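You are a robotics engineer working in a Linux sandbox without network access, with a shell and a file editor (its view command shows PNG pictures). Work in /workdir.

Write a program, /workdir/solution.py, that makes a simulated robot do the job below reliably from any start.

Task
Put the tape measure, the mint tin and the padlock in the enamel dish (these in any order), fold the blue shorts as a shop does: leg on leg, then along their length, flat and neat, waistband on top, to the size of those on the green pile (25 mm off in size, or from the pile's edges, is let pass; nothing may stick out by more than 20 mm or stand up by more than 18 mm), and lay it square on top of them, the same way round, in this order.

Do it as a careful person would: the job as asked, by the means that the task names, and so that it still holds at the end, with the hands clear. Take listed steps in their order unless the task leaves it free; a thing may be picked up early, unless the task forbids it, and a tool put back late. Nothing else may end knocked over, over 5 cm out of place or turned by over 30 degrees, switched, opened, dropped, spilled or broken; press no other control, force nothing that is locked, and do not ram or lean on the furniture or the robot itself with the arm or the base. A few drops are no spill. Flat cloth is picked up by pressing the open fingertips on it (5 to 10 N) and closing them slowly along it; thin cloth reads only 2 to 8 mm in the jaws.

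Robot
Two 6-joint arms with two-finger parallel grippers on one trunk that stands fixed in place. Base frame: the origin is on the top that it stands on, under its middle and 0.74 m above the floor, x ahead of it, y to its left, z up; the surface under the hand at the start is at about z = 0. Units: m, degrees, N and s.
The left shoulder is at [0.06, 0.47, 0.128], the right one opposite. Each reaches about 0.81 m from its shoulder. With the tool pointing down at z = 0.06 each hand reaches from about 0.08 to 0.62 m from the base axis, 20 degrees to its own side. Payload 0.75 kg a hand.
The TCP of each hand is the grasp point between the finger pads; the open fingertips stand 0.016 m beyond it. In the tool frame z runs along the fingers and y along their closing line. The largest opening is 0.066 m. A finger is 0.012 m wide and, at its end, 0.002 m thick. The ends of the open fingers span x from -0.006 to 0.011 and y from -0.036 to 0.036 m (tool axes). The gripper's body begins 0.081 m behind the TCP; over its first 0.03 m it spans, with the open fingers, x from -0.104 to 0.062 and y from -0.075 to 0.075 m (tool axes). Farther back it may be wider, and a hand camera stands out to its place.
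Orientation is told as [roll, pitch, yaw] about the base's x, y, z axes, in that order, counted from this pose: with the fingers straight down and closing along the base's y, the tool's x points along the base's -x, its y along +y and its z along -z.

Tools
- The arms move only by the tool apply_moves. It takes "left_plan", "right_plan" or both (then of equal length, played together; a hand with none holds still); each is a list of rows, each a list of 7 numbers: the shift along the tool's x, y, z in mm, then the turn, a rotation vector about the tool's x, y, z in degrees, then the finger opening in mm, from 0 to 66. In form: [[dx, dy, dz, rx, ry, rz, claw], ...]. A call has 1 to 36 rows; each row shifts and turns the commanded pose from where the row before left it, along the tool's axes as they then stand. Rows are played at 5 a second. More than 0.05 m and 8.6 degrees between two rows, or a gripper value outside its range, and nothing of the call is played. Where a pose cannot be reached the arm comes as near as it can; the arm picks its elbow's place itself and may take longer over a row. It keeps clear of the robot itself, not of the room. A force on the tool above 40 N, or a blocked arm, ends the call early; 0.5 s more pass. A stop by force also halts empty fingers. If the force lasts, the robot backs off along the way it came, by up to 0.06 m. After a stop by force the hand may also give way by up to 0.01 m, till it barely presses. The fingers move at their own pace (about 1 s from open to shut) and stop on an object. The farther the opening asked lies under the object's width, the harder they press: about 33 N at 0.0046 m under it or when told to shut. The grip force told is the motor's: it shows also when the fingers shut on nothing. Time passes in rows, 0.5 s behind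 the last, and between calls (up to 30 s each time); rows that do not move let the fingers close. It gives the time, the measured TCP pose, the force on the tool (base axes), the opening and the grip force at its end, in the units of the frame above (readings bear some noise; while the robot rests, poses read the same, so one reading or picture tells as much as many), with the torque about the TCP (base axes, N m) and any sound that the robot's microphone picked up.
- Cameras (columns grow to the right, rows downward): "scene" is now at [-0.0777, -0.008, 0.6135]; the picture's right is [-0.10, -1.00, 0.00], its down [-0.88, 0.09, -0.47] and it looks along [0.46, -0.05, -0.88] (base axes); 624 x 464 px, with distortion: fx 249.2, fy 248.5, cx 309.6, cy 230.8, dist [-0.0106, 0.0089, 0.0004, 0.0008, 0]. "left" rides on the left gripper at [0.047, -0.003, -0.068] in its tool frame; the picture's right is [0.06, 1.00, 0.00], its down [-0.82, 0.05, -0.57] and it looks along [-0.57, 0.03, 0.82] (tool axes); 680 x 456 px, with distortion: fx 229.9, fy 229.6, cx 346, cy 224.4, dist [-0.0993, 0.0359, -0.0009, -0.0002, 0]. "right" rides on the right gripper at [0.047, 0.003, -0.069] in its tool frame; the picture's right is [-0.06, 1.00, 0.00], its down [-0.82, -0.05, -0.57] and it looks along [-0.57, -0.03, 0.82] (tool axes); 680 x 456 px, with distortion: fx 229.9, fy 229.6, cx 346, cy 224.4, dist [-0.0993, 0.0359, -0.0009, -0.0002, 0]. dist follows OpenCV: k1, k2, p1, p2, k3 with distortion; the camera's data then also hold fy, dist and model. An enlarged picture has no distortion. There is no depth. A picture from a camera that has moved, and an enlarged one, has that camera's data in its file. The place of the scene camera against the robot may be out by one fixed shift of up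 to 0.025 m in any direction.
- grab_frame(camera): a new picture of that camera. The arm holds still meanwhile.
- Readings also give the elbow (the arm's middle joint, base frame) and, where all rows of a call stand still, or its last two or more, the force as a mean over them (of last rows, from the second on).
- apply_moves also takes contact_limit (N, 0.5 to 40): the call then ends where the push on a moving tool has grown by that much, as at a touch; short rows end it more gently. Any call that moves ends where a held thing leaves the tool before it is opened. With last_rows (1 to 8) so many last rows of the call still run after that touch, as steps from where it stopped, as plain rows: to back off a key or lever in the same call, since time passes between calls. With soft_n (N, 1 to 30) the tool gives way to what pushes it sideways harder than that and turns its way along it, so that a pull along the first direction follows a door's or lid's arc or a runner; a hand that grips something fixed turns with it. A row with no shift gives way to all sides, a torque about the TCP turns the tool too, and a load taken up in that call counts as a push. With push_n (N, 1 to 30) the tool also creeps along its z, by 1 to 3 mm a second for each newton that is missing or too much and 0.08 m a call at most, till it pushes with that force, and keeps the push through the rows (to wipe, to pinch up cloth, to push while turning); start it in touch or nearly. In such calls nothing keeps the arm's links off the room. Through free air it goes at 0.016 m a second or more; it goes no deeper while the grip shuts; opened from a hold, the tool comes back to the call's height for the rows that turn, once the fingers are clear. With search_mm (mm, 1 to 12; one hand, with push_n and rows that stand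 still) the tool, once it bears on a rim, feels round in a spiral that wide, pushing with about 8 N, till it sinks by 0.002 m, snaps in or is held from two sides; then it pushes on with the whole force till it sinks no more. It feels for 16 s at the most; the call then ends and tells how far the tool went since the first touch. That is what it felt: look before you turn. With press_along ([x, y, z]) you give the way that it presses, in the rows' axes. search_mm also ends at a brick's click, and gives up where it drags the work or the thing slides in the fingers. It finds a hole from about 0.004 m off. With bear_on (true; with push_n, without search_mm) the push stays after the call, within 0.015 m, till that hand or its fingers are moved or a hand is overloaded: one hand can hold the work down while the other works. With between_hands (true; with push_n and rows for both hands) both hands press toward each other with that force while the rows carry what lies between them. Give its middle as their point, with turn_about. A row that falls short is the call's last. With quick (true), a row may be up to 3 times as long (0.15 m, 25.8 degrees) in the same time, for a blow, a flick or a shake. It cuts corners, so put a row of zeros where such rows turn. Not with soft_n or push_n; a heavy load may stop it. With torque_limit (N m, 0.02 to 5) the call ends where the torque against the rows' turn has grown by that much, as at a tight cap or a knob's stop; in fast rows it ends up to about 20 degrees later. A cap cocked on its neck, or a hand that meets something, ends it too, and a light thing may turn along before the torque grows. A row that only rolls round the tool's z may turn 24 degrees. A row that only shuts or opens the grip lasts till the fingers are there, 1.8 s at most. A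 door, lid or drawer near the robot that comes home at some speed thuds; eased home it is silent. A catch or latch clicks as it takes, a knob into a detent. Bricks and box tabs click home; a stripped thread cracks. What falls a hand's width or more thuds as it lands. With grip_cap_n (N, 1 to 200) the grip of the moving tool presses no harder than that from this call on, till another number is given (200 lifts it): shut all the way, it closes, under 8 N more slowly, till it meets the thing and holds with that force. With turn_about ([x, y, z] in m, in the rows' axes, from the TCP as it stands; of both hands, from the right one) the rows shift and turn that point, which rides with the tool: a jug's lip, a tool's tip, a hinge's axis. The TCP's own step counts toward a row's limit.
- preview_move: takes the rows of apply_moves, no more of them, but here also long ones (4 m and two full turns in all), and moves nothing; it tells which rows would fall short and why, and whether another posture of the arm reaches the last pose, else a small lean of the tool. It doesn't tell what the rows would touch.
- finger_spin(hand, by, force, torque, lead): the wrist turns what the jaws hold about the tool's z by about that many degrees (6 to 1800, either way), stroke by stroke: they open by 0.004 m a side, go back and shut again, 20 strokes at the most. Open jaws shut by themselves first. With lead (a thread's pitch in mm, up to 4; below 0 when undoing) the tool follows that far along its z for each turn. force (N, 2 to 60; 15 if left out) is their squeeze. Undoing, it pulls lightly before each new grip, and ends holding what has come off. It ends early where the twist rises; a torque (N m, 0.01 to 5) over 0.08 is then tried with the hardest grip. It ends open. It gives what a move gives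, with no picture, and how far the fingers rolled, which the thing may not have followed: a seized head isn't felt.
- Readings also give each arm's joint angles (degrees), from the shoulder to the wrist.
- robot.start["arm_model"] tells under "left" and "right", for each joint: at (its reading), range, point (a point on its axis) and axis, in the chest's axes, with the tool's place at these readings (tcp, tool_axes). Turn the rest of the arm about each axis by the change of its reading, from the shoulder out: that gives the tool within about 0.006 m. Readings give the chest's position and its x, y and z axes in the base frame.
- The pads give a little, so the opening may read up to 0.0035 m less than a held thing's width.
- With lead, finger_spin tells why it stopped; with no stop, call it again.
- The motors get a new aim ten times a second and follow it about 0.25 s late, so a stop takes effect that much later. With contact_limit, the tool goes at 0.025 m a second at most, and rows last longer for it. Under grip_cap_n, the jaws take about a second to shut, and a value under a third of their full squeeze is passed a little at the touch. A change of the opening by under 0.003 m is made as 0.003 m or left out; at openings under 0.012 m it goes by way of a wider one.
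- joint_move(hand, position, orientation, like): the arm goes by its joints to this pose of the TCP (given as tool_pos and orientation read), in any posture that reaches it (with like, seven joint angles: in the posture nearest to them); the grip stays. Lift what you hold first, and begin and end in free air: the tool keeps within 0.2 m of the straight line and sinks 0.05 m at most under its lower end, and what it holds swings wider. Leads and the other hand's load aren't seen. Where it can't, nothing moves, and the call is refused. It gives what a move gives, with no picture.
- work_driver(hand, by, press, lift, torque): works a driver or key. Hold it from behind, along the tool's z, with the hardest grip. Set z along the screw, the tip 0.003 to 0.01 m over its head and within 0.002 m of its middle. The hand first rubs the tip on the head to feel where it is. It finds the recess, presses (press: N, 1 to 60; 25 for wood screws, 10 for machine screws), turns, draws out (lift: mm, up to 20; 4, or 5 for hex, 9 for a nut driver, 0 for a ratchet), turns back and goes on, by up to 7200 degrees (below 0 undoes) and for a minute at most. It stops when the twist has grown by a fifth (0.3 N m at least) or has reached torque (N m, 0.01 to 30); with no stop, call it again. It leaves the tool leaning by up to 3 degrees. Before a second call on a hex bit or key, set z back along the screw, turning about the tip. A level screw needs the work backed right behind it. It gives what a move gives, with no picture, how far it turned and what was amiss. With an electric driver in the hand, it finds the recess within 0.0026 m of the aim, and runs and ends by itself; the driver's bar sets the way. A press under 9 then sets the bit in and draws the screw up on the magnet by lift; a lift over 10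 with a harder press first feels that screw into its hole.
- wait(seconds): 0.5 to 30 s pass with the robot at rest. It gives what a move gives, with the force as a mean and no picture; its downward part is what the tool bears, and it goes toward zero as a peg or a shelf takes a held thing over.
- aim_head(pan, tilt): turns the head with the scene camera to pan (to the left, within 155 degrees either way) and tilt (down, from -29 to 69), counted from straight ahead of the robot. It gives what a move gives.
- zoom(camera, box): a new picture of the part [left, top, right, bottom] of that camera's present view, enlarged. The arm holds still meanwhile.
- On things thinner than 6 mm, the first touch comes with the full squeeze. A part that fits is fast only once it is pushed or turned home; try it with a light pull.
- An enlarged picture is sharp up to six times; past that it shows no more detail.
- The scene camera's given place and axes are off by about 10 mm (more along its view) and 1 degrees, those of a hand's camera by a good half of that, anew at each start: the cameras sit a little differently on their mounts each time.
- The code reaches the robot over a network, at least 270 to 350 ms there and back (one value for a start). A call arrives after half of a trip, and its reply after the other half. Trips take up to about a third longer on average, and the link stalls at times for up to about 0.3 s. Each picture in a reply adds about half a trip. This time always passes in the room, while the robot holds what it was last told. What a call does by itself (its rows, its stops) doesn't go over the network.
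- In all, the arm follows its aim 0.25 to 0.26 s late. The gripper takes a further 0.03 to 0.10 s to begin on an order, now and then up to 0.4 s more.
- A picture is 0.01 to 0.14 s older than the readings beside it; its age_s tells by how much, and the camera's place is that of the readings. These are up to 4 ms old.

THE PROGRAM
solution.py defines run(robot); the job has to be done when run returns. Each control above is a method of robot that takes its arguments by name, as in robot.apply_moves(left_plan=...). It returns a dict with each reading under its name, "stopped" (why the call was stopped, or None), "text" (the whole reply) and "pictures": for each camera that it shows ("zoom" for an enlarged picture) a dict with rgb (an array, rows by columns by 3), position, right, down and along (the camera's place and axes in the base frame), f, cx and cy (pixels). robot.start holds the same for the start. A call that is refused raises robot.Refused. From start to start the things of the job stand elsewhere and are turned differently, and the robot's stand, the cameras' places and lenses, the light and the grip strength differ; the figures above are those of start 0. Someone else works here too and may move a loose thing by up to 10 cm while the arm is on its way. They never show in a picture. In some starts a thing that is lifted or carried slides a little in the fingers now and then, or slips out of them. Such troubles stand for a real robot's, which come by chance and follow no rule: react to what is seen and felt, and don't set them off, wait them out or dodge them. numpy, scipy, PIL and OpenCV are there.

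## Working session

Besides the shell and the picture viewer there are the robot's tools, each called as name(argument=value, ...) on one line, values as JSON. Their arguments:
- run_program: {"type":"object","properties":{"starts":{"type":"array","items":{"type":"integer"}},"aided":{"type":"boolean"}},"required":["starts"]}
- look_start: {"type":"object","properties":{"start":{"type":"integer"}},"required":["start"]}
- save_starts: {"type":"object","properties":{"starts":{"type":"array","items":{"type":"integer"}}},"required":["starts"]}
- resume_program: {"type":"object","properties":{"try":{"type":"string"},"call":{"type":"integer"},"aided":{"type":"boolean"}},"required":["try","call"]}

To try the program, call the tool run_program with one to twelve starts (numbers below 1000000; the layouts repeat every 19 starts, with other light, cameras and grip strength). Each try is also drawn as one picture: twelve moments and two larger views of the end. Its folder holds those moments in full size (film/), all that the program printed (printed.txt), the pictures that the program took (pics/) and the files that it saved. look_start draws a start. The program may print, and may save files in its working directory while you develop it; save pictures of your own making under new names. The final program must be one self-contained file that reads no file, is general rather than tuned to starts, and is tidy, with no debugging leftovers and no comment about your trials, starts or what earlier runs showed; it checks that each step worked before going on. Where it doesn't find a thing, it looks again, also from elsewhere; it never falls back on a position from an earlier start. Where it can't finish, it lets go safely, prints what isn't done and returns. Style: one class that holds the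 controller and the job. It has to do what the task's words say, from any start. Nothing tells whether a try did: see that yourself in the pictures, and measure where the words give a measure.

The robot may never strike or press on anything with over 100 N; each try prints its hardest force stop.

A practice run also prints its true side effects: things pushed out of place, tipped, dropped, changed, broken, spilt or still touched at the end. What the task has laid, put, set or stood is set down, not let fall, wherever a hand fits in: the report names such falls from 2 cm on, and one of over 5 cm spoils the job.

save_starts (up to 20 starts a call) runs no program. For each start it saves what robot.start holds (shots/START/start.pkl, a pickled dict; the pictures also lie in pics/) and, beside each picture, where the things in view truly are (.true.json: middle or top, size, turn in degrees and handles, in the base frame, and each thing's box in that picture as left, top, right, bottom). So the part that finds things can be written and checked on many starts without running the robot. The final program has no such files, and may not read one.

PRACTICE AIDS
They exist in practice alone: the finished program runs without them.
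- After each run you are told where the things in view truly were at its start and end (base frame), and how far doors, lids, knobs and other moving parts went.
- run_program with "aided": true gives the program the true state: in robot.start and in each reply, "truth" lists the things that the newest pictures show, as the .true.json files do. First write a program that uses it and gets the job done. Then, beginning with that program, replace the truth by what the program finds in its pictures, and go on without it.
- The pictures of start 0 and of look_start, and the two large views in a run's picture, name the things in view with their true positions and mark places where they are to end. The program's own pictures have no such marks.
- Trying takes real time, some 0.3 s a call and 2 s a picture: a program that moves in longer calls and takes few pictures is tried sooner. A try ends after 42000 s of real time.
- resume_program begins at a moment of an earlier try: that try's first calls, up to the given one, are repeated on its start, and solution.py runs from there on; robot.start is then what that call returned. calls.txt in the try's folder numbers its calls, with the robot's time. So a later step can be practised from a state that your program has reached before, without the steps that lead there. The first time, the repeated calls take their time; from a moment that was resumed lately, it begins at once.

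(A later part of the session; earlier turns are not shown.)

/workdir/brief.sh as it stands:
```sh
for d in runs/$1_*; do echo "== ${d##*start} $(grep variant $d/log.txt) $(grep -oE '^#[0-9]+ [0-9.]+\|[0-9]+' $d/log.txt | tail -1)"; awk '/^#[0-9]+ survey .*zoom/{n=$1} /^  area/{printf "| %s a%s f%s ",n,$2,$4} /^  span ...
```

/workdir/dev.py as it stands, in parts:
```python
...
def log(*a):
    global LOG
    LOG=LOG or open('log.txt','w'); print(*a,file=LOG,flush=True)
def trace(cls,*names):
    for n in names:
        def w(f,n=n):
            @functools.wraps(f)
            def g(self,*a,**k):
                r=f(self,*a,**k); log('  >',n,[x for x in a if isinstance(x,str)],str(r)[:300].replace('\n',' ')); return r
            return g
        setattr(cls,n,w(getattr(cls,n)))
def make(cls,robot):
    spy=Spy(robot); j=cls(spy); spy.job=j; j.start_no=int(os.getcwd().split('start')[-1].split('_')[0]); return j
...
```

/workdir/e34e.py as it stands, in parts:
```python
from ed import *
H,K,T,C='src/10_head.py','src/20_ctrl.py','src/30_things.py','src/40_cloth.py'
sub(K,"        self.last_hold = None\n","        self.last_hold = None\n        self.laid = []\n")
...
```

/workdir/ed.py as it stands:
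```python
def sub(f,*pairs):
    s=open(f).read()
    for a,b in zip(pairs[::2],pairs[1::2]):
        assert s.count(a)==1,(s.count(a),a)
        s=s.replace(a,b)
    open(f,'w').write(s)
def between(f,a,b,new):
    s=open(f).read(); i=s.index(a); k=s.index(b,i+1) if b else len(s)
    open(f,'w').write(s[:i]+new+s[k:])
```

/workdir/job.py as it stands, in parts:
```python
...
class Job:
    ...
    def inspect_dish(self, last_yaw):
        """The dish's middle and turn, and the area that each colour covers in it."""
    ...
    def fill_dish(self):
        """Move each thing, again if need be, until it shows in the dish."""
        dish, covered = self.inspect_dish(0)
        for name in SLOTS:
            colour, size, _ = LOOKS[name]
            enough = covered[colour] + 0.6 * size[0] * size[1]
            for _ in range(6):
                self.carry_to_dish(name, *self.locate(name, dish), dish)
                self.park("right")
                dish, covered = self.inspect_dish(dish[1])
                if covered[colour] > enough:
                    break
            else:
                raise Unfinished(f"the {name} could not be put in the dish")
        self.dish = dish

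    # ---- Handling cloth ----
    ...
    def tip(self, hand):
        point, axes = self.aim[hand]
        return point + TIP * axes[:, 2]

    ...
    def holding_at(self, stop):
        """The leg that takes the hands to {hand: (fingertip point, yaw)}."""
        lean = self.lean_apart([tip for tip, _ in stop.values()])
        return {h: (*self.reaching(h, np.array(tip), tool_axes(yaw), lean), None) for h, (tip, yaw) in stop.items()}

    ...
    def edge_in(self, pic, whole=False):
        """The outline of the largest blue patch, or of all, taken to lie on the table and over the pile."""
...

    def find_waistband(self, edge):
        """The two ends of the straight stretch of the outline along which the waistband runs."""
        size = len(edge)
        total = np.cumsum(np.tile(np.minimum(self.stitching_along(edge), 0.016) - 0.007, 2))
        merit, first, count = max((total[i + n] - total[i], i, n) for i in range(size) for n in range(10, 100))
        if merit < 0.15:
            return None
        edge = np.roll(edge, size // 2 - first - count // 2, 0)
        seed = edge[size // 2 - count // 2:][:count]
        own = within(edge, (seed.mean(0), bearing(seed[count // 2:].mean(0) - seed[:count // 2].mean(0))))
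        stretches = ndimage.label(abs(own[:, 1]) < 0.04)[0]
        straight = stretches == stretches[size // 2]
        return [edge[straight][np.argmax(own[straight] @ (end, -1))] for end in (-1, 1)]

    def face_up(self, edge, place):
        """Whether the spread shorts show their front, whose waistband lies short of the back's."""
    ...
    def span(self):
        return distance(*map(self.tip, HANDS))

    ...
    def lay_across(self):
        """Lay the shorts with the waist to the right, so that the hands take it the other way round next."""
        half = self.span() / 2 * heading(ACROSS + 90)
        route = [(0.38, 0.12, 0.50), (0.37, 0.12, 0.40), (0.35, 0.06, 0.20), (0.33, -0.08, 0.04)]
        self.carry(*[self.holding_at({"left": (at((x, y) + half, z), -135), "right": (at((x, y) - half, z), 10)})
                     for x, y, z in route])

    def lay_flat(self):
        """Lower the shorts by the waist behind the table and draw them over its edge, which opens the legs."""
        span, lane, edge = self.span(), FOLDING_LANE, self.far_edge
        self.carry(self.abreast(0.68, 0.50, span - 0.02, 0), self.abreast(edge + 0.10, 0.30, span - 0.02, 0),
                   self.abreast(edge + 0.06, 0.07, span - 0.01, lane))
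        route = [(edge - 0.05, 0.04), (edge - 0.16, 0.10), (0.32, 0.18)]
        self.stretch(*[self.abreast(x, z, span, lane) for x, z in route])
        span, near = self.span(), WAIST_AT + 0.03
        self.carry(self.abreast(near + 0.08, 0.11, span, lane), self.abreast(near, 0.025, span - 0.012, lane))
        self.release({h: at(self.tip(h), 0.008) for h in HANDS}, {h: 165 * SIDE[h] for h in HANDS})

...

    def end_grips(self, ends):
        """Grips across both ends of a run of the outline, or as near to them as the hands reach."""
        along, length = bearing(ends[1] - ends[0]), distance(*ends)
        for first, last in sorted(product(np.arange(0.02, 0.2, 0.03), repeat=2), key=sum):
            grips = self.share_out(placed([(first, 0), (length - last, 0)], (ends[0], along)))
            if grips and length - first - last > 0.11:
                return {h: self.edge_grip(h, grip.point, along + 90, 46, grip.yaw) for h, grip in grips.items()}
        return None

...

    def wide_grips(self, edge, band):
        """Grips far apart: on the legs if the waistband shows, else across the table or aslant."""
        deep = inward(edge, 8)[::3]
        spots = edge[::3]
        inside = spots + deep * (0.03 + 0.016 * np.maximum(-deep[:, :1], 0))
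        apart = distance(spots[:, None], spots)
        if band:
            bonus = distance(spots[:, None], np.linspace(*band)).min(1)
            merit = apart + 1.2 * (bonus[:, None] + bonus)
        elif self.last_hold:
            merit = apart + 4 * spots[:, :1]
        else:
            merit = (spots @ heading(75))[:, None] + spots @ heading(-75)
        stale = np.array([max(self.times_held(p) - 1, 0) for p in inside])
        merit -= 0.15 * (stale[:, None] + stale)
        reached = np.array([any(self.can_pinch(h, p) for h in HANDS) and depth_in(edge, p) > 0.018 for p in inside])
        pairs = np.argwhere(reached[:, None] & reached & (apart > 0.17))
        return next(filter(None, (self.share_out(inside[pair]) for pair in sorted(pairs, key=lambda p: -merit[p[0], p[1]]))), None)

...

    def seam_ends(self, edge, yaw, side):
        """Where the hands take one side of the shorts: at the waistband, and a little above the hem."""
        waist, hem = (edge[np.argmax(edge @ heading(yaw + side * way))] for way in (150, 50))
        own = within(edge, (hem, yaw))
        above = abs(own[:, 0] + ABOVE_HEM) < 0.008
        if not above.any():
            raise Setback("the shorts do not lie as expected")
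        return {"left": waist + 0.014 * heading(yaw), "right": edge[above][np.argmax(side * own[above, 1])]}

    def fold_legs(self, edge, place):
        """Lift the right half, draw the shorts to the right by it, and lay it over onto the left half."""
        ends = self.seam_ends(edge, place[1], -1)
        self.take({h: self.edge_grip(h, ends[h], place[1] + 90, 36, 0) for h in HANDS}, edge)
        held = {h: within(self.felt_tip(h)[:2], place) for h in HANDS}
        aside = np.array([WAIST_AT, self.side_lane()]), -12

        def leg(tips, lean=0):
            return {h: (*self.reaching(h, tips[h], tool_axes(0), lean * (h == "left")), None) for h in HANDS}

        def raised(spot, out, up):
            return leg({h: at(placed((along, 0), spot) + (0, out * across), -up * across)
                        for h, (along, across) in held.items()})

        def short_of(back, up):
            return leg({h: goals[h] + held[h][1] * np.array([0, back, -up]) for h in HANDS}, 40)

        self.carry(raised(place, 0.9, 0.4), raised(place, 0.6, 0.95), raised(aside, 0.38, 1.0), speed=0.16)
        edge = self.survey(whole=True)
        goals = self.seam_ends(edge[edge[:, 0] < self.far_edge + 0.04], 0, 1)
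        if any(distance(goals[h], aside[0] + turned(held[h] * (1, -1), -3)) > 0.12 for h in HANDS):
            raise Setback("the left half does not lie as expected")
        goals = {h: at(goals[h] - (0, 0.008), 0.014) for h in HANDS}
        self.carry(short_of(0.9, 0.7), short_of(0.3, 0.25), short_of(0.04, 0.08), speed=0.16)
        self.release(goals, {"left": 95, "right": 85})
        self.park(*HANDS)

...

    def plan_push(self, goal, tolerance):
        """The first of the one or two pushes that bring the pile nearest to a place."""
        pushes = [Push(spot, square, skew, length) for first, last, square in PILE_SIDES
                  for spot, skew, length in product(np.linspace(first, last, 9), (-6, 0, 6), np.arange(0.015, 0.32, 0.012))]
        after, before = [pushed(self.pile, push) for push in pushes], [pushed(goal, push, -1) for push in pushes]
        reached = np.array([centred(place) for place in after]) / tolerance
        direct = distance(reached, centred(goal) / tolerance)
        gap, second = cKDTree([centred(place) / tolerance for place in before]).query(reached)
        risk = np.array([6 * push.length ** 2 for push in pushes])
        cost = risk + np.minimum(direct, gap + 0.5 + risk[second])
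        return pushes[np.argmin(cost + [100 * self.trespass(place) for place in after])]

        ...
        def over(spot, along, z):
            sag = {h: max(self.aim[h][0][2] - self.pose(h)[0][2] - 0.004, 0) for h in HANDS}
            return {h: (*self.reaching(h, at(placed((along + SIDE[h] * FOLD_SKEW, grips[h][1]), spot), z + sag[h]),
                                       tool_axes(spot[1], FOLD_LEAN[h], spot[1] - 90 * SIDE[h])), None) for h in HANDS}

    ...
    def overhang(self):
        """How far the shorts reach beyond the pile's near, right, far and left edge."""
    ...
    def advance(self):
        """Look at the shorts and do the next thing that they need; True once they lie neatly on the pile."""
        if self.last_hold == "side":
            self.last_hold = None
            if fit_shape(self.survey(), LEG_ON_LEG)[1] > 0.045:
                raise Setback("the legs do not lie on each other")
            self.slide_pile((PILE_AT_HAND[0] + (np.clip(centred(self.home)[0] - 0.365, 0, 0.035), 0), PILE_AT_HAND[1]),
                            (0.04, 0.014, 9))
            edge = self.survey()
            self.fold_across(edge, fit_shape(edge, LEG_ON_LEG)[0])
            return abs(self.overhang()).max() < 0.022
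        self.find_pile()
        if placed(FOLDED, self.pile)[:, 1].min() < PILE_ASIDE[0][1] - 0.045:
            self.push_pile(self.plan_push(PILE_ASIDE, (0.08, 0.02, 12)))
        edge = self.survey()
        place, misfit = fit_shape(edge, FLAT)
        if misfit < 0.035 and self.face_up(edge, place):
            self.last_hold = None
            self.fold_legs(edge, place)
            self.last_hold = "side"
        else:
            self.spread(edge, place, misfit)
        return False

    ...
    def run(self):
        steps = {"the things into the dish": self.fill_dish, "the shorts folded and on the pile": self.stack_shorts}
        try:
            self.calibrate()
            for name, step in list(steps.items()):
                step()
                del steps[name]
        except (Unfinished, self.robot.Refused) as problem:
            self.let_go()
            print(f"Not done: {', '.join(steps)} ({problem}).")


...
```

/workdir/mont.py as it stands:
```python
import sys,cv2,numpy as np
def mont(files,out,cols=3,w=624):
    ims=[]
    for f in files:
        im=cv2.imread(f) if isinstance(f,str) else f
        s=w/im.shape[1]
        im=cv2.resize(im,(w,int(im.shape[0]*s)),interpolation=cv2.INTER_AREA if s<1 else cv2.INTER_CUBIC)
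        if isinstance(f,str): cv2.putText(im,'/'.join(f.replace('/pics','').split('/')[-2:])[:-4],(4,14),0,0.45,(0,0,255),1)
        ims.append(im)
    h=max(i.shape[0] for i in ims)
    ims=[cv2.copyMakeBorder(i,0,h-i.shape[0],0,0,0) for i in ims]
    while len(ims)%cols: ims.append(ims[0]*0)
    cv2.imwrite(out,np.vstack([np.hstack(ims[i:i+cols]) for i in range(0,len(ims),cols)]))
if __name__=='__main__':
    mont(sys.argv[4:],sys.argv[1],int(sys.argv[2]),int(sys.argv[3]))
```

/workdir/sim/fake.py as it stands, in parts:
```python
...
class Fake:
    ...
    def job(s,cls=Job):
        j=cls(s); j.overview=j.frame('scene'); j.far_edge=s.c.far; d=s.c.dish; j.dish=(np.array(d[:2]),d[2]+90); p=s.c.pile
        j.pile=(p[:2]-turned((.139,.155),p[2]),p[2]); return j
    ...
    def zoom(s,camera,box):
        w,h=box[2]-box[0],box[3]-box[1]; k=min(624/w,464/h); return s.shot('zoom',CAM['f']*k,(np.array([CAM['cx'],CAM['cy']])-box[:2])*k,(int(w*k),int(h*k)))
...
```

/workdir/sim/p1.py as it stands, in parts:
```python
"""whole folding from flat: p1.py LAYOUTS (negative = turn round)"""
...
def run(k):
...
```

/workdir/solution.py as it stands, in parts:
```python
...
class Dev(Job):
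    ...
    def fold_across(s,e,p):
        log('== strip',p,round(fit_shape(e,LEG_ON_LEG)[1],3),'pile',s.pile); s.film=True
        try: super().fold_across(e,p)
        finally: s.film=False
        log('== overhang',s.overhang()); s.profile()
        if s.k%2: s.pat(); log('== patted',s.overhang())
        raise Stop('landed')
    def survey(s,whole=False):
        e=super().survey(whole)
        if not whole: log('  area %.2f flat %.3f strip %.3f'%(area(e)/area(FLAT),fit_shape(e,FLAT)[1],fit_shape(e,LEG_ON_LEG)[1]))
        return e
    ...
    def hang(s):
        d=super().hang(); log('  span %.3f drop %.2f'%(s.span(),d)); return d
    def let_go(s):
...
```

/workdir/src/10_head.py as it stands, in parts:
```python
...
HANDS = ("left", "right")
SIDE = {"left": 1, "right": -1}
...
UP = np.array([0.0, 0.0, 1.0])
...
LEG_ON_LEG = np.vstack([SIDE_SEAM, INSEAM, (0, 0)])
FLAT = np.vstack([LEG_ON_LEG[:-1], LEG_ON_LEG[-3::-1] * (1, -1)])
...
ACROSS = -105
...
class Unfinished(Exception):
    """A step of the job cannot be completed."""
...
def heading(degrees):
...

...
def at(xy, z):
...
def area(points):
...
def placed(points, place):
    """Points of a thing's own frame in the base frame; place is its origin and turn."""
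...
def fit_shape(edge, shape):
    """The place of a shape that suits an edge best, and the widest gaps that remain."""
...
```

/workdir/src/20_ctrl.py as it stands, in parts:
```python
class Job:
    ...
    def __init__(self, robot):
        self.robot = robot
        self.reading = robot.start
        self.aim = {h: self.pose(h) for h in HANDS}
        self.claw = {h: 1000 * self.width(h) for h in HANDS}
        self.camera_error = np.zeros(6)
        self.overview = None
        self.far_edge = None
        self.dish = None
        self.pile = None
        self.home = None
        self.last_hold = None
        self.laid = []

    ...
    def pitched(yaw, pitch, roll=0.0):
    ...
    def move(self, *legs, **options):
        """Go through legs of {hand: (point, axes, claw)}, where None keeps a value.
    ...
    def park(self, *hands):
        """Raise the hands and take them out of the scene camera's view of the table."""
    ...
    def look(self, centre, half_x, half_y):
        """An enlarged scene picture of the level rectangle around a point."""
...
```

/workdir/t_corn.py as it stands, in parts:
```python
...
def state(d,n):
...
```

View /workdir/v/a.png

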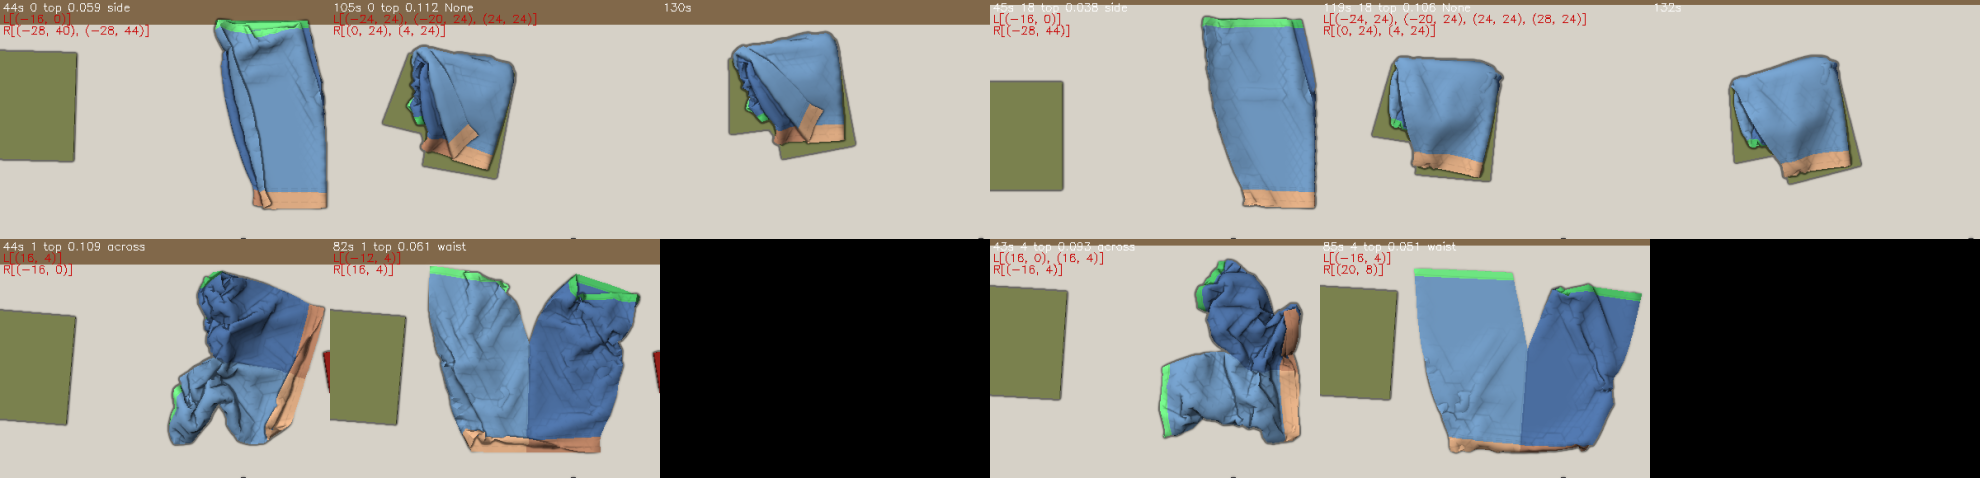

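```bash
cd /workdir && cat > e34f.py <<'EOF'
from ed import *
H,K,T,C='src/10_head.py','src/20_ctrl.py','src/30_things.py','src/40_cloth.py'
between(C,"        half = self.span() / 2 * heading(ACROSS","    def lay_flat(",'''        route = [((0.46, 0.26), 0.50, 45), ((0.45, 0.25), 0.42, 40), ((0.39, 0.10), 0.22, 10),
                 ((0.345, -0.07), 0.04, ACROSS + 90)]
        half = self.span() / 2
        self.carry(*[self.holding_at({"left": (at(middle + half * heading(line), z), -135),
                                      "right": (at(middle - half * heading(line), z), line)}) for middle, z, line in route])

''')
sub(C,"            return abs(self.overhang()).max() < 0.022\n","""            over = self.overhang()
            return over.max() < 0.018 and abs(np.r_[over, over[:2] + over[2:]]).max() < 0.022
""",
'''        steps = {"the things into the dish": self.fill_dish, "the shorts folded and on the pile": self.stack_shorts}
''','''        steps = {"the things put in the dish": self.fill_dish, "the shorts folded and on the pile": self.stack_shorts,
                 "the last look at the dish": self.check_dish}
''')
sub(T,"        self.dish = dish\n",'''        self.dish, self.filling = dish, covered

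    def check_dish(self):
        covered = self.inspect_dish(self.dish[1])[1]
        if any(covered[colour] < 0.75 * full for colour, full in self.filling.items()):
            raise Unfinished("one of the things has left the dish")
''')
sub(K,"        self.dish = None\n","        self.dish = None\n        self.filling = {}\n")
EOF
python e34f.py && sh build.sh && cat > sol034.py <<'EOF'
import sys; sys.path.insert(0,'/workdir')
from dev import *
import job
STARTS=[95,96,97,98,99,100,101,103,104,106,108,112]
FLIP=(97,103)
class Stop(Exception): pass
class Dev(Job):
    film=False
    def snap(s,hs=HANDS):
        m=np.mean([s.tip(h) for h in hs],0); s.look(m-(0,0,m[2]/2),.27,.28)
    def carry(s,*a,**k):
        try: super().carry(*a,**k)
        finally:
            if s.film: s.snap()
    def profile(s):
        P={'left':at(placed((.17,.46),s.pile),.05),'right':at(placed((.16,-.17),s.pile),.055)}
        for h in HANDS:
            s.move({h:(P[h]+.1*UP,s.pitched(s.pile[1]-90*SIDE[h],40),66)},{h:(P[h],None,None)})
            s.robot.zoom(camera=h,box=[216,190,476,364]); s.park(h)
    def fold_across(s,e,p):
        log('== strip',p,round(fit_shape(e,LEG_ON_LEG)[1],3),'pile',s.pile); s.film=True
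        try: super().fold_across(e,p)
        finally: s.film=False
        log('== overhang',s.overhang()); s.profile()
        raise Stop('landed')
    def survey(s,whole=False):
        e=super().survey(whole)
        if not whole: log('  area %.2f flat %.3f strip %.3f'%(area(e)/area(FLAT),fit_shape(e,FLAT)[1],fit_shape(e,LEG_ON_LEG)[1]))
        return e
    def lay_flat(s):
        if s.flip==1: s.flip=2; s.lay_across()
        else: super().lay_flat()
    def spread(s,*a):
        s.rounds+=1
        if time.time()-s.robot.t0>6800 or s.rounds>9: raise Stop('time')
        super().spread(*a)
        if s.flip==2: s.flip=0; s.last_hold='across'
        log('  hold',s.last_hold,[t for _,t in s.laid])
    def hang(s):
        d=super().hang(); log('  span %.3f drop %.2f'%(s.span(),d)); return d
    def let_go(s):
        log('  setback',sys.exc_info()[1]); super().let_go()
trace(Dev,'find_waistband','wide_grips','end_grips','seam_ends','plan_push','side_lane','face_up')
def run(robot):
    j=make(Dev,robot); k=j.k=STARTS.index(j.start_no); j.rounds=0; j.flip=int(j.start_no in FLIP)
    job.FOLD_SKEW=(0,0,.005)[k%3]; job.FOLD_OPENING=(50,42)[k%2]; job.ABOVE_HEM=(.045,.045,.075,.075)[k%4]; log('variant',job.FOLD_SKEW,job.FOLD_OPENING,job.ABOVE_HEM)
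    try:
        try: j.run()
        except Stop as e: log('STOP',e); print('STOP',e); j.check_dish()
    except Exception: log(traceback.format_exc()); print(traceback.format_exc()[-300:])
EOF
cp sol034.py solution.py; cd sim && export OMP_NUM_THREADS=1 && CONE=8 python p1.py -2 -9; cd ..; python - <<'EOF'
from t_corn import *
for d,n in(('033_start86',186),('033_start86',115),('033_start90',129),('015_start59',112),('015_start57',154)):
    j,c,pic=state(d,n); e=j.edge_in(pic); j.look=lambda *a:pic; print(d,n,j.face_up(e,fit_shape(e,FLAT)[0]))
EOF
```

```text
2 73 39 ['18 right near post', '35 taut']
9 61 39 []
033_start86 186 False
033_start86 115 True
033_start90 129 True
015_start59 112 True
015_start57 154 True
```

run_program(starts=[95,96,97,98,99,100,101,103,104,106,108,112], aided=true)

```text
start 95: the program ran to its end; ended at 364 s after 189 calls; force stops 0; side effects: none; picture: runs/034_start95/film.png
truly, at the start (base frame, m): tape measure middle [0.599, -0.27, 0.01], turned 73.0 degrees; pocket dish top [0.31, -0.36, 0.004], turned 90.0 degrees; mint tin middle [0.535, -0.19, 0.009], turned -136.0 degrees; padlock middle [0.454, -0.405, 0.008], turned -123.0 degrees; blue shorts middle [0.348, 0.095, 0.029], its own corners (two of the hem, then the upper outer ends) [[0.425, 0.04, 0.008], [0.425, 0.157, 0.001], [0.272, 0.11, 0.002], [0.384, 0.003, 0.005]], the middle of its top edge [0.278, 0.004, 0.002], 20% lying open; enamel dish middle [0.31, -0.36, 0.013], turned 90.0 degrees
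truly, at the end (base frame, m): tape measure middle [0.281, -0.338, 0.014], turned -178.0 degrees; pocket dish top [0.311, -0.36, 0.004], turned 90.0 degrees; mint tin middle [0.352, -0.365, 0.013], turned -87.0 degrees; padlock middle [0.283, -0.386, 0.012], turned 92.0 degrees; blue shorts middle [0.453, 0.465, 0.043], its own corners (two of the hem, then the upper outer ends) [[0.393, 0.615, 0.033], [0.354, 0.591, 0.049], [0.29, 0.467, 0.039], [0.291, 0.488, 0.057]], the middle of its top edge [0.313, 0.311, 0.042], 31% lying open; enamel dish middle [0.311, -0.36, 0.013], turned 90.0 degrees; folded green shorts middle [0.424, 0.492, 0.024], turned 103.0 degrees; folded green shorts middle [0.429, 0.492, 0.008], turned 102.0 degrees
STOP landed

start 96: the program ran to its end; ended at 97 s after 74 calls; force stops 0; side effects: none; picture: runs/034_start96/film.png
truly, at the start (base frame, m): tape measure middle [0.492, -0.327, 0.01], turned -167.0 degrees; pocket dish top [0.327, -0.295, 0.004], turned -171.0 degrees; mint tin middle [0.533, -0.205, 0.009], turned 61.0 degrees; padlock middle [0.35, -0.138, 0.008], turned -84.0 degrees; blue shorts middle [0.358, 0.049, 0.029], its own corners (two of the hem, then the upper outer ends) [[0.432, -0.01, 0.008], [0.439, 0.107, 0.001], [0.283, 0.068, 0.002], [0.389, -0.045, 0.005]], the middle of its top edge [0.283, -0.038, 0.002], 20% lying open; folded green shorts middle [0.35, 0.453, 0.024], turned 108.0 degrees; folded green shorts middle [0.357, 0.455, 0.008], turned 105.0 degrees; enamel dish middle [0.327, -0.295, 0.013], turned -171.0 degrees
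truly, at the end (base frame, m): tape measure middle [0.345, -0.261, 0.014], turned -172.0 degrees; pocket dish top [0.327, -0.295, 0.004], turned -171.0 degrees; mint tin middle [0.338, -0.336, 0.013], turned 7.0 degrees; padlock middle [0.297, -0.266, 0.012], turned 4.0 degrees; blue shorts middle [0.358, 0.049, 0.029], its own corners (two of the hem, then the upper outer ends) [[0.432, -0.01, 0.008], [0.439, 0.107, 0.001], [0.283, 0.068, 0.002], [0.389, -0.045, 0.005]], the middle of its top edge [0.283, -0.038, 0.002], 20% lying open; folded green shorts middle [0.35, 0.453, 0.024], turned 108.0 degrees; folded green shorts middle [0.357, 0.455, 0.008], turned 105.0 degrees; enamel dish middle [0.327, -0.295, 0.013], turned -171.0 degrees
Not done: the shorts folded and on the pile, the last look at the dish (the green pile was not found).

start 97: the program ran to its end; ended at 469 s after 233 calls; force stops 0; side effects: none; picture: runs/034_start97/film.png
truly, at the start (base frame, m): tape measure middle [0.42, -0.392, 0.01], turned 71.0 degrees; pocket dish top [0.26, -0.31, 0.004], turned 90.0 degrees; mint tin middle [0.351, -0.167, 0.009], turned -123.0 degrees; padlock middle [0.514, -0.423, 0.008], turned -154.0 degrees; blue shorts middle [0.354, 0.137, 0.029], its own corners (two of the hem, then the upper outer ends) [[0.384, 0.046, 0.008], [0.453, 0.141, 0.001], [0.301, 0.193, 0.002], [0.329, 0.041, 0.005]], the middle of its top edge [0.243, 0.104, 0.002], 20% lying open; folded green shorts middle [0.366, 0.449, 0.024], turned 101.0 degrees; folded green shorts middle [0.368, 0.456, 0.008], turned 99.0 degrees; enamel dish middle [0.26, -0.31, 0.013], turned 90.0 degrees
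truly, at the end (base frame, m): tape measure middle [0.211, -0.306, 0.014], turned -165.0 degrees; pocket dish top [0.237, -0.33, 0.004], turned 104.0 degrees; mint tin middle [0.282, -0.321, 0.013], turned -71.0 degrees; padlock middle [0.215, -0.366, 0.012], turned 112.0 degrees; blue shorts middle [0.26, 0.052, 0.009], its own corners (two of the hem, then the upper outer ends) [[0.446, 0.208, 0.012], [0.224, -0.305, 0.026], [0.425, 0.043, 0.008], [0.257, 0.282, 0.013]], the middle of its top edge [0.331, 0.172, 0.002], 51% lying open; folded green shorts middle [0.354, 0.461, 0.024], turned 105.0 degrees; folded green shorts middle [0.359, 0.46, 0.008], turned 104.0 degrees; enamel dish middle [0.237, -0.33, 0.013], turned 104.0 degrees
Looking at the shorts again: the cloth slipped.
STOP time
    except Stop as e: log('STOP',e); print('STOP',e); j.check_dish()
                                                      ~~~~~~~~~~~~^^
  File "/workdir/job.py", line 622, in check_dish
    raise Unfinished("one of the things has left the dish")
job.Unfinished: one of the things has left the dish

start 98: the program ran to its end; ended at 497 s after 241 calls; force stops 0; side effects: none; picture: runs/034_start98/film.png
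truly, at the start (base frame, m): tape measure middle [0.331, -0.191, 0.01], turned 76.0 degrees; pocket dish top [0.26, -0.31, 0.004], turned 90.0 degrees; mint tin middle [0.512, -0.233, 0.009], turned -101.0 degrees; padlock middle [0.427, -0.399, 0.008], turned 100.0 degrees; blue shorts middle [0.367, 0.13, 0.029], its own corners (two of the hem, then the upper outer ends) [[0.441, 0.071, 0.008], [0.447, 0.188, 0.001], [0.292, 0.148, 0.002], [0.399, 0.037, 0.005]], the middle of its top edge [0.293, 0.042, 0.002], 20% lying open; enamel dish middle [0.26, -0.31, 0.013], turned 90.0 degrees
truly, at the end (base frame, m): tape measure middle [0.233, -0.292, 0.014], turned 88.0 degrees; pocket dish top [0.261, -0.314, 0.004], turned 91.0 degrees; mint tin middle [0.302, -0.314, 0.013], turned -93.0 degrees; padlock middle [0.235, -0.341, 0.012], turned 88.0 degrees; blue shorts middle [0.239, 0.087, 0.017], its own corners (two of the hem, then the upper outer ends) [[0.222, -0.251, 0.026], [0.191, 0.343, 0.009], [0.289, 0.273, 0.035], [0.299, 0.146, 0.052]], the middle of its top edge [0.19, 0.284, 0.02], 35% lying open; folded green shorts middle [0.352, 0.545, 0.024], turned 104.0 degrees; folded green shorts middle [0.359, 0.543, 0.008], turned 104.0 degrees; enamel dish middle [0.261, -0.314, 0.013], turned 91.0 degrees
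Looking at the shorts again: an arm fell short.
STOP time

start 99: the program ran to its end; ended at 424 s after 230 calls; force stops 1, the hardest at 42 N; side effects: none; picture: runs/034_start99/film.png
truly, at the start (base frame, m): tape measure middle [0.58, -0.204, 0.01], turned -61.0 degrees; pocket dish top [0.31, -0.31, 0.004], turned 90.0 degrees; mint tin middle [0.331, -0.151, 0.009], turned -139.0 degrees; padlock middle [0.42, -0.421, 0.008], turned 83.0 degrees; blue shorts middle [0.412, 0.06, 0.029], its own corners (two of the hem, then the upper outer ends) [[0.494, 0.012, 0.008], [0.483, 0.129, 0.001], [0.335, 0.066, 0.002], [0.457, -0.028, 0.005]], the middle of its top edge [0.351, -0.038, 0.002], 20% lying open; folded green shorts middle [0.396, 0.553, 0.024], turned 77.0 degrees; folded green shorts middle [0.399, 0.554, 0.008], turned 75.0 degrees; enamel dish middle [0.31, -0.31, 0.013], turned 90.0 degrees
truly, at the end (base frame, m): tape measure middle [0.28, -0.293, 0.014], turned -2.0 degrees; pocket dish top [0.309, -0.313, 0.004], turned 90.0 degrees; mint tin middle [0.351, -0.309, 0.013], turned -94.0 degrees; padlock middle [0.279, -0.339, 0.012], turned 87.0 degrees; blue shorts middle [0.399, 0.507, 0.042], its own corners (two of the hem, then the upper outer ends) [[0.396, 0.689, 0.034], [0.366, 0.688, 0.039], [0.281, 0.6, 0.043], [0.272, 0.598, 0.048]], the middle of its top edge [0.224, 0.435, 0.034], 31% lying open; folded green shorts middle [0.389, 0.544, 0.024], turned 74.0 degrees; folded green shorts middle [0.389, 0.538, 0.008], turned 74.0 degrees; enamel dish middle [0.309, -0.313, 0.013], turned 90.0 degrees
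STOP landed

start 100: the program ran to its end; ended at 362 s after 198 calls; force stops 0; side effects: none; picture: runs/034_start100/film.png
truly, at the start (base frame, m): tape measure middle [0.393, -0.428, 0.01], turned -7.0 degrees; pocket dish top [0.26, -0.31, 0.004], turned 90.0 degrees; mint tin middle [0.418, -0.257, 0.009], turned 69.0 degrees; padlock middle [0.484, -0.143, 0.008], turned 164.0 degrees; blue shorts middle [0.337, 0.089, 0.029], its own corners (two of the hem, then the upper outer ends) [[0.418, 0.038, 0.008], [0.41, 0.155, 0.001], [0.26, 0.098, 0.002], [0.379, -0.001, 0.005]], the middle of its top edge [0.273, -0.007, 0.002], 20% lying open; folded green shorts middle [0.335, 0.604, 0.024], turned 98.0 degrees; enamel dish middle [0.26, -0.31, 0.013], turned 90.0 degrees; folded green shorts middle [0.34, 0.613, 0.008], turned 95.0 degrees
truly, at the end (base frame, m): tape measure middle [0.228, -0.28, 0.014], turned 87.0 degrees; pocket dish top [0.26, -0.31, 0.004], turned 90.0 degrees; mint tin middle [0.298, -0.308, 0.013], turned 87.0 degrees; padlock middle [0.23, -0.334, 0.012], turned 87.0 degrees; blue shorts middle [0.381, 0.571, 0.042], its own corners (two of the hem, then the upper outer ends) [[0.346, 0.743, 0.034], [0.324, 0.734, 0.034], [0.221, 0.592, 0.043], [0.22, 0.608, 0.057]], the middle of its top edge [0.22, 0.432, 0.04], 31% lying open; folded green shorts middle [0.352, 0.599, 0.024], turned 93.0 degrees; folded green shorts middle [0.358, 0.606, 0.008], turned 92.0 degrees; enamel dish middle [0.26, -0.31, 0.013], turned 90.0 degrees
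STOP landed

start 101: the program ran to its end; ended at 506 s after 253 calls; force stops 1, the hardest at 41 N; side effects: none; picture: runs/034_start101/film.png
truly, at the start (base frame, m): tape measure middle [0.448, -0.416, 0.01], turned 154.0 degrees; pocket dish top [0.31, -0.36, 0.004], turned 90.0 degrees; mint tin middle [0.556, -0.414, 0.009], turned 147.0 degrees; padlock middle [0.523, -0.323, 0.008], turned 76.0 degrees; blue shorts middle [0.378, 0.015, 0.029], its own corners (two of the hem, then the upper outer ends) [[0.411, -0.075, 0.008], [0.477, 0.022, 0.001], [0.324, 0.069, 0.002], [0.357, -0.082, 0.005]], the middle of its top edge [0.269, -0.022, 0.002], 20% lying open; folded green shorts middle [0.372, 0.485, 0.024], turned 97.0 degrees; folded green shorts middle [0.377, 0.495, 0.008], turned 94.0 degrees; enamel dish middle [0.31, -0.36, 0.013], turned 90.0 degrees
truly, at the end (base frame, m): tape measure middle [0.28, -0.339, 0.014], turned -95.0 degrees; pocket dish top [0.309, -0.361, 0.004], turned 90.0 degrees; mint tin middle [0.352, -0.364, 0.013], turned -95.0 degrees; padlock middle [0.281, -0.385, 0.012], turned 85.0 degrees; blue shorts middle [0.391, 0.438, 0.043], its own corners (two of the hem, then the upper outer ends) [[0.364, 0.563, 0.037], [0.346, 0.609, 0.039], [0.245, 0.478, 0.045], [0.232, 0.453, 0.058]], the middle of its top edge [0.24, 0.325, 0.021], 31% lying open; folded green shorts middle [0.376, 0.487, 0.024], turned 89.0 degrees; enamel dish middle [0.309, -0.361, 0.013], turned 90.0 degrees; folded green shorts middle [0.382, 0.482, 0.008], turned 90.0 degrees; clay flower pot middle [-0.11, 0.62, 0.05], turned 90.0 degrees
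STOP landed

start 103: the program ran to its end; ended at 485 s after 233 calls; force stops 0; side effects: none; picture: runs/034_start103/film.png
truly, at the start (base frame, m): tape measure middle [0.462, -0.456, 0.01], turned 122.0 degrees; pocket dish top [0.26, -0.31, 0.004], turned 90.0 degrees; mint tin middle [0.538, -0.289, 0.009], turned -50.0 degrees; padlock middle [0.52, -0.205, 0.008], turned 82.0 degrees; blue shorts middle [0.299, 0.111, 0.029], its own corners (two of the hem, then the upper outer ends) [[0.356, 0.034, 0.008], [0.392, 0.145, 0.001], [0.232, 0.147, 0.002], [0.305, 0.012, 0.005]], the middle of its top edge [0.204, 0.045, 0.002], 20% lying open; folded green shorts middle [0.354, 0.567, 0.024], turned 84.0 degrees; folded green shorts middle [0.362, 0.572, 0.008], turned 81.0 degrees; enamel dish middle [0.26, -0.31, 0.013], turned 90.0 degrees
truly, at the end (base frame, m): tape measure middle [0.233, -0.291, 0.014], turned 179.0 degrees; pocket dish top [0.26, -0.312, 0.004], turned 90.0 degrees; mint tin middle [0.303, -0.316, 0.013], turned 88.0 degrees; padlock middle [0.23, -0.341, 0.012], turned 89.0 degrees; blue shorts middle [0.415, 0.071, 0.003], its own corners (two of the hem, then the upper outer ends) [[0.346, 0.054, 0.001], [0.59, 0.253, -0.11], [0.516, -0.129, 0.029], [0.16, -0.05, 0.018]], the middle of its top edge [0.339, -0.097, 0.01], 57% lying open; folded green shorts middle [0.351, 0.557, 0.024], turned 82.0 degrees; folded green shorts middle [0.357, 0.557, 0.008], turned 78.0 degrees; enamel dish middle [0.26, -0.312, 0.013], turned 90.0 degrees
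Looking at the shorts again: the cloth slipped.
STOP time

start 104: the program ran to its end; ended at 384 s after 225 calls; force stops 0; side effects: none; picture: runs/034_start104/film.png
truly, at the start (base frame, m): tape measure middle [0.457, -0.23, 0.01], turned -102.0 degrees; pocket dish top [0.361, -0.381, 0.004], turned 11.0 degrees; mint tin middle [0.54, -0.255, 0.009], turned 156.0 degrees; padlock middle [0.446, -0.079, 0.008], turned 19.0 degrees; blue shorts middle [0.312, 0.116, 0.029], its own corners (two of the hem, then the upper outer ends) [[0.37, 0.04, 0.008], [0.404, 0.152, 0.001], [0.244, 0.151, 0.002], [0.32, 0.017, 0.005]], the middle of its top edge [0.219, 0.048, 0.002], 20% lying open; enamel dish middle [0.361, -0.381, 0.013], turned 11.0 degrees
truly, at the end (base frame, m): tape measure middle [0.376, -0.347, 0.014], turned -78.0 degrees; pocket dish top [0.354, -0.383, 0.004], turned 12.0 degrees; mint tin middle [0.365, -0.422, 0.013], turned -167.0 degrees; padlock middle [0.325, -0.356, 0.012], turned 13.0 degrees; blue shorts middle [0.397, 0.575, 0.043], its own corners (two of the hem, then the upper outer ends) [[0.372, 0.737, 0.033], [0.355, 0.759, 0.037], [0.247, 0.642, 0.044], [0.255, 0.609, 0.061]], the middle of its top edge [0.23, 0.468, 0.035], 32% lying open; folded green shorts middle [0.374, 0.593, 0.024], turned 87.0 degrees; folded green shorts middle [0.383, 0.602, 0.008], turned 87.0 degrees; enamel dish middle [0.354, -0.383, 0.013], turned 12.0 degrees
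STOP landed

start 106: the program ran to its end; ended at 453 s after 218 calls; force stops 0; side effects: none; picture: runs/034_start106/film.png
truly, at the start (base frame, m): tape measure middle [0.53, -0.176, 0.01], turned -29.0 degrees; pocket dish top [0.31, -0.36, 0.004], turned 90.0 degrees; mint tin middle [0.398, -0.163, 0.009], turned 122.0 degrees; padlock middle [0.507, -0.384, 0.008], turned 34.0 degrees; blue shorts middle [0.385, 0.028, 0.029], its own corners (two of the hem, then the upper outer ends) [[0.414, -0.062, 0.008], [0.484, 0.031, 0.001], [0.333, 0.085, 0.002], [0.359, -0.067, 0.005]], the middle of its top edge [0.274, -0.003, 0.002], 20% lying open; folded green shorts middle [0.355, 0.506, 0.024], turned 93.0 degrees; folded green shorts middle [0.362, 0.518, 0.008], turned 90.0 degrees; enamel dish middle [0.31, -0.36, 0.013], turned 90.0 degrees
truly, at the end (base frame, m): tape measure middle [0.282, -0.335, 0.014], turned 2.0 degrees; pocket dish top [0.313, -0.36, 0.004], turned 90.0 degrees; mint tin middle [0.351, -0.356, 0.013], turned 92.0 degrees; padlock middle [0.285, -0.384, 0.012], turned 93.0 degrees; blue shorts middle [0.251, 0.043, 0.015], its own corners (two of the hem, then the upper outer ends) [[0.218, -0.032, 0.022], [0.266, 0.172, 0.006], [0.511, 0.046, 0.005], [0.29, 0.114, 0.001]], the middle of its top edge [0.43, -0.025, 0.004], 44% lying open; folded green shorts middle [0.353, 0.503, 0.024], turned 88.0 degrees; folded green shorts middle [0.359, 0.509, 0.008], turned 87.0 degrees; enamel dish middle [0.313, -0.36, 0.013], turned 90.0 degrees
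Looking at the shorts again: the cloth slipped.
STOP time

start 108: the program ran to its end; ended at 626 s after 298 calls; force stops 12, the hardest at 56 N; side effects: line pairs was pushed out of place; picture: runs/034_start108/film.png
truly, at the start (base frame, m): tape measure middle [0.498, -0.328, 0.01], turned -109.0 degrees; pocket dish top [0.26, -0.36, 0.004], turned 90.0 degrees; mint tin middle [0.267, -0.472, 0.009], turned 22.0 degrees; padlock middle [0.417, -0.266, 0.008], turned 136.0 degrees; blue shorts middle [0.337, 0.065, 0.029], its own corners (two of the hem, then the upper outer ends) [[0.393, -0.012, 0.008], [0.43, 0.1, 0.001], [0.27, 0.103, 0.002], [0.343, -0.033, 0.005]], the middle of its top edge [0.242, 0.001, 0.002], 20% lying open; folded green shorts middle [0.335, 0.487, 0.024], turned 108.0 degrees; folded green shorts middle [0.342, 0.489, 0.008], turned 105.0 degrees; enamel dish middle [0.26, -0.36, 0.013], turned 90.0 degrees
truly, at the end (base frame, m): tape measure middle [0.24, -0.332, 0.014], turned -4.0 degrees; pocket dish top [0.264, -0.361, 0.004], turned 90.0 degrees; mint tin middle [0.308, -0.359, 0.013], turned 90.0 degrees; padlock middle [0.235, -0.391, 0.012], turned 95.0 degrees; blue shorts middle [0.41, 0.044, 0.003], its own corners (two of the hem, then the upper outer ends) [[0.622, -0.231, -0.005], [0.629, 0.3, -0.061], [0.197, 0.223, 0.011], [0.199, -0.106, 0.021]], the middle of its top edge [0.183, 0.044, 0.017], 86% lying open; folded green shorts middle [0.401, 0.624, 0.024], turned 93.0 degrees; folded green shorts middle [0.403, 0.631, 0.008], turned 93.0 degrees; enamel dish middle [0.264, -0.361, 0.013], turned 90.0 degrees
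Looking at the shorts again: an arm fell short.
Looking at the shorts again: the cloth slipped.
Looking at the shorts again: the cloth slipped.
Not done: the shorts folded and on the pile, the last look at the dish (the pile could not be slid to its place).

start 112: the program ran to its end; ended at 344 s after 198 calls; force stops 0; side effects: none; picture: runs/034_start112/film.png
truly, at the start (base frame, m): tape measure middle [0.579, -0.341, 0.01], turned 109.0 degrees; pocket dish top [0.31, -0.36, 0.004], turned 90.0 degrees; mint tin middle [0.445, -0.302, 0.009], turned 28.0 degrees; padlock middle [0.578, -0.243, 0.008], turned -159.0 degrees; blue shorts middle [0.386, 0.064, 0.029], its own corners (two of the hem, then the upper outer ends) [[0.452, -0.005, 0.008], [0.474, 0.11, 0.001], [0.315, 0.092, 0.002], [0.404, -0.033, 0.005]], the middle of its top edge [0.3, -0.013, 0.002], 20% lying open; folded green shorts middle [0.331, 0.466, 0.024], turned 101.0 degrees; folded green shorts middle [0.334, 0.473, 0.008], turned 98.0 degrees; enamel dish middle [0.31, -0.36, 0.013], turned 90.0 degrees
truly, at the end (base frame, m): tape measure middle [0.279, -0.338, 0.014], turned 178.0 degrees; pocket dish top [0.31, -0.361, 0.004], turned 90.0 degrees; mint tin middle [0.353, -0.365, 0.013], turned 88.0 degrees; padlock middle [0.28, -0.388, 0.012], turned 90.0 degrees; blue shorts middle [0.365, 0.432, 0.043], its own corners (two of the hem, then the upper outer ends) [[0.316, 0.574, 0.062], [0.252, 0.57, 0.045], [0.22, 0.455, 0.041], [0.217, 0.448, 0.054]], the middle of its top edge [0.242, 0.28, 0.038], 30% lying open; folded green shorts middle [0.342, 0.464, 0.024], turned 102.0 degrees; enamel dish middle [0.31, -0.361, 0.013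], turned 90.0 degrees; folded green shorts middle [0.348, 0.465, 0.008], turned 101.0 degrees; clay flower pot middle [-0.11, 0.62, 0.05], turned 90.0 degrees
STOP landed
```

```bash
cd /workdir; sh brief.sh 034 | cut -c1-700; for d in runs/034_*; do grep -h " overhang " $d/log.txt | grep '^#' | sed 's/.*, //' | tr '\n' ' '; done
```

```text
== 100 variant 0.005 42 0.045 #193 357.6|4801
| #76 a.22 f.256 s.211 d.43 any | #88 a.39 f.247 s.507 d.35 legs | #106 a.63 f.157 s.349 d.47 waist | #128 a.95 f.022 FOLD1 | #143 a.48 f.258 | #156 a.48 f.258 == overhang [ .0001  .0092  .018  -.015 ]!- 
== 101 variant 0 50 0.075 #248 500.6|6627
| #80 a.22 f.231 s.339 d.39 any | #96 a.44 f.205 s.416 d.46 any | #112 a.45 f.179 s.539 d.47 waist | #130 a.73 f.139 s.406 d.47 legs | #143 a.71 f.137 s.446 d.43 legs | #160 a.59 f.160 s.319 d.47 waist | #181 a.91 f.025 FOLD1 | #196 a.49 f.258 | #214 a.49 f.258 == overhang [ .0098  .0242  .0006 -.0277]!- 
== 103 variant 0 42 0.075 #228 479.8|7323
| #73 a.21 f.263 s.497 d.37 any | #90 a.58 f.165 s.351 d.47 across | #111 a.58 f.125 s.363 d.47 !cloth-slipped | #126 a.29 f.204 s.420 d.29 any | #140 a.50 f.187 s.533 d.42 any | #155 a.64 f.151 s.353 d.47 waist | #176 a.93 f.016 s.358 d.47 across | #190 a.56 f.157 s.359 d.47 waist | #207 a.94 f.020 s.353 d.47 across | #221 a.55 f.154 !- 
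== 104 variant 0.005 50 0.045 #220 379.4|4822
| #107 a.21 f.262 s.240 d.39 any | #121 a.37 f.238 s.516 d.35 legs | #138 a.58 f.170 s.331 d.47 waist | #160 a.95 f.022 FOLD1 | #175 a.50 f.247 | #188 a.51 f.248 == overhang [ .0013 -.0022  .0196  .0083]!- 
== 106 variant 0 42 0.045 #213 447.7|7428
| #77 a.22 f.228 s.352 d.39 any | #95 a.47 f.192 s.528 d.47 any | #112 a.52 f.151 s.482 d.37 any | #129 a.44 f.186 s.531 d.44 any | #147 a.47 f.199 s.392 d.39 any | #163 a.45 f.181 s.407 d.42 any | #178 a.44 f.179 s.279 d.40 legs | #193 a.43 f.239 !cloth-slipped | #206 a.43 f.231 !- 
== 108 variant 0 50 0.075 #296 623.7|8042
| #77 a.22 f.237 s.495 d.35 any | #94 a.59 f.162 s.333 d.47 waist | #116 a.94 f.017 FOLD1 | #131 a.49 f.256 | #144 a.49 f.256 !arm-fell | #162 a.16 f.229 !cloth-slipped | #175 a.17 f.250 !- None | #186 a.21 f.249 s.286 d.47 any | #199 a.47 f.228 s.534 d.43 any | #214 a.59 f.171 s.342 d.47 !cloth-slipped | #232 a.80 f.049 !- !pile-could 
== 112 variant 0.005 42 0.075 #193 339.7|4326
| #80 a.22 f.259 s.233 d.40 any | #92 a.38 f.230 s.519 d.32 legs | #110 a.63 f.167 s.342 d.47 waist | #133 a.95 f.018 FOLD1 | #148 a.48 f.256 | #161 a.48 f.256 == overhang [-.0064  .0053  .0065 -.0243]!- 
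== 95 variant 0 50 0.045 #184 359.6|4708
| #80 a.22 f.257 s.507 d.39 any | #95 a.60 f.159 s.336 d.47 waist | #117 a.95 f.022 FOLD1 | #132 a.48 f.261 | #145 a.48 f.261 == overhang [ .0096  .0038  .0174 -.0189]!- 
== 96 variant 0 42 0.045 #72 94.4|245
!green-pile 
== 97 variant 0.005 50 0.075 #228 464.7|7869
| #77 a.22 f.234 s.348 d.38 any | #93 a.44 f.200 s.391 d.47 any | #107 a.47 f.165 s.409 d.36 any | #121 a.39 f.191 s.357 d.47 any | #137 a.63 f.231 s.531 d.37 legs | #154 a.57 f.162 s.359 d.47 across | #173 a.58 f.155 s.355 d.47 waist | #190 a.94 f.017 !cloth-slipped | #205 a.29 f.202 s.495 d.33 any | #221 a.53 f.175 !- 
== 98 variant 0 42 0.075 #236 492.3|7717
| #80 a.22 f.254 s.515 d.43 any | #95 a.57 f.164 s.305 d.47 waist | #116 a.94 f.022 FOLD1 | #131 a.48 f.255 | #144 a.48 f.255 !arm-fell | #162 a.16 f.242 s.232 d.27 any | #178 a.33 f.254 s.271 d.26 legs | #192 a.35 f.236 s.498 d.24 any | #209 a.36 f.221 s.530 d.20 legs | #224 a.36 f.244 !- 
== 99 variant 0 50 0.045 #225 418.6|5349
| #90 a.22 f.254 s.210 d.45 any | #102 a.40 f.246 s.341 d.27 legs | #117 a.42 f.222 s.538 d.29 legs | #134 a.64 f.161 s.348 d.47 waist | #160 a.95 f.026 FOLD1 | #175 a.47 f.254 | #188 a.47 f.253 == overhang [-.01    .0075  .005  -.0205]!- 
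0.064) 0.066) 0.069) 0.071) 0.07) 0.067) 
```

```bash
cd /workdir && export OMP_NUM_THREADS=1; cat > t_trip.sh <<'EOF'
# t_trip.sh RUN starts..: flat, strip, packet
R=$1; shift; A=""
for s in "$@"; do d=${R}_start$s
 A="$A $(awk -v d=$d '/^#[0-9]+ survey .*zoom/{n=$1} /^  area/{a=n} /> side_lane/{f=a} /== strip/{st=a} /^#[0-9]+ overhang/{if(st){print d f, d st, d $1 "@.045"; st=""}}' runs/$d/log.txt)"; done
python t_corn.py $A
EOF
sh t_trip.sh 034 95 99 100; cp v/a.png v/b.png; sh t_trip.sh 034 101 104 112
```

```text
(no output)
```

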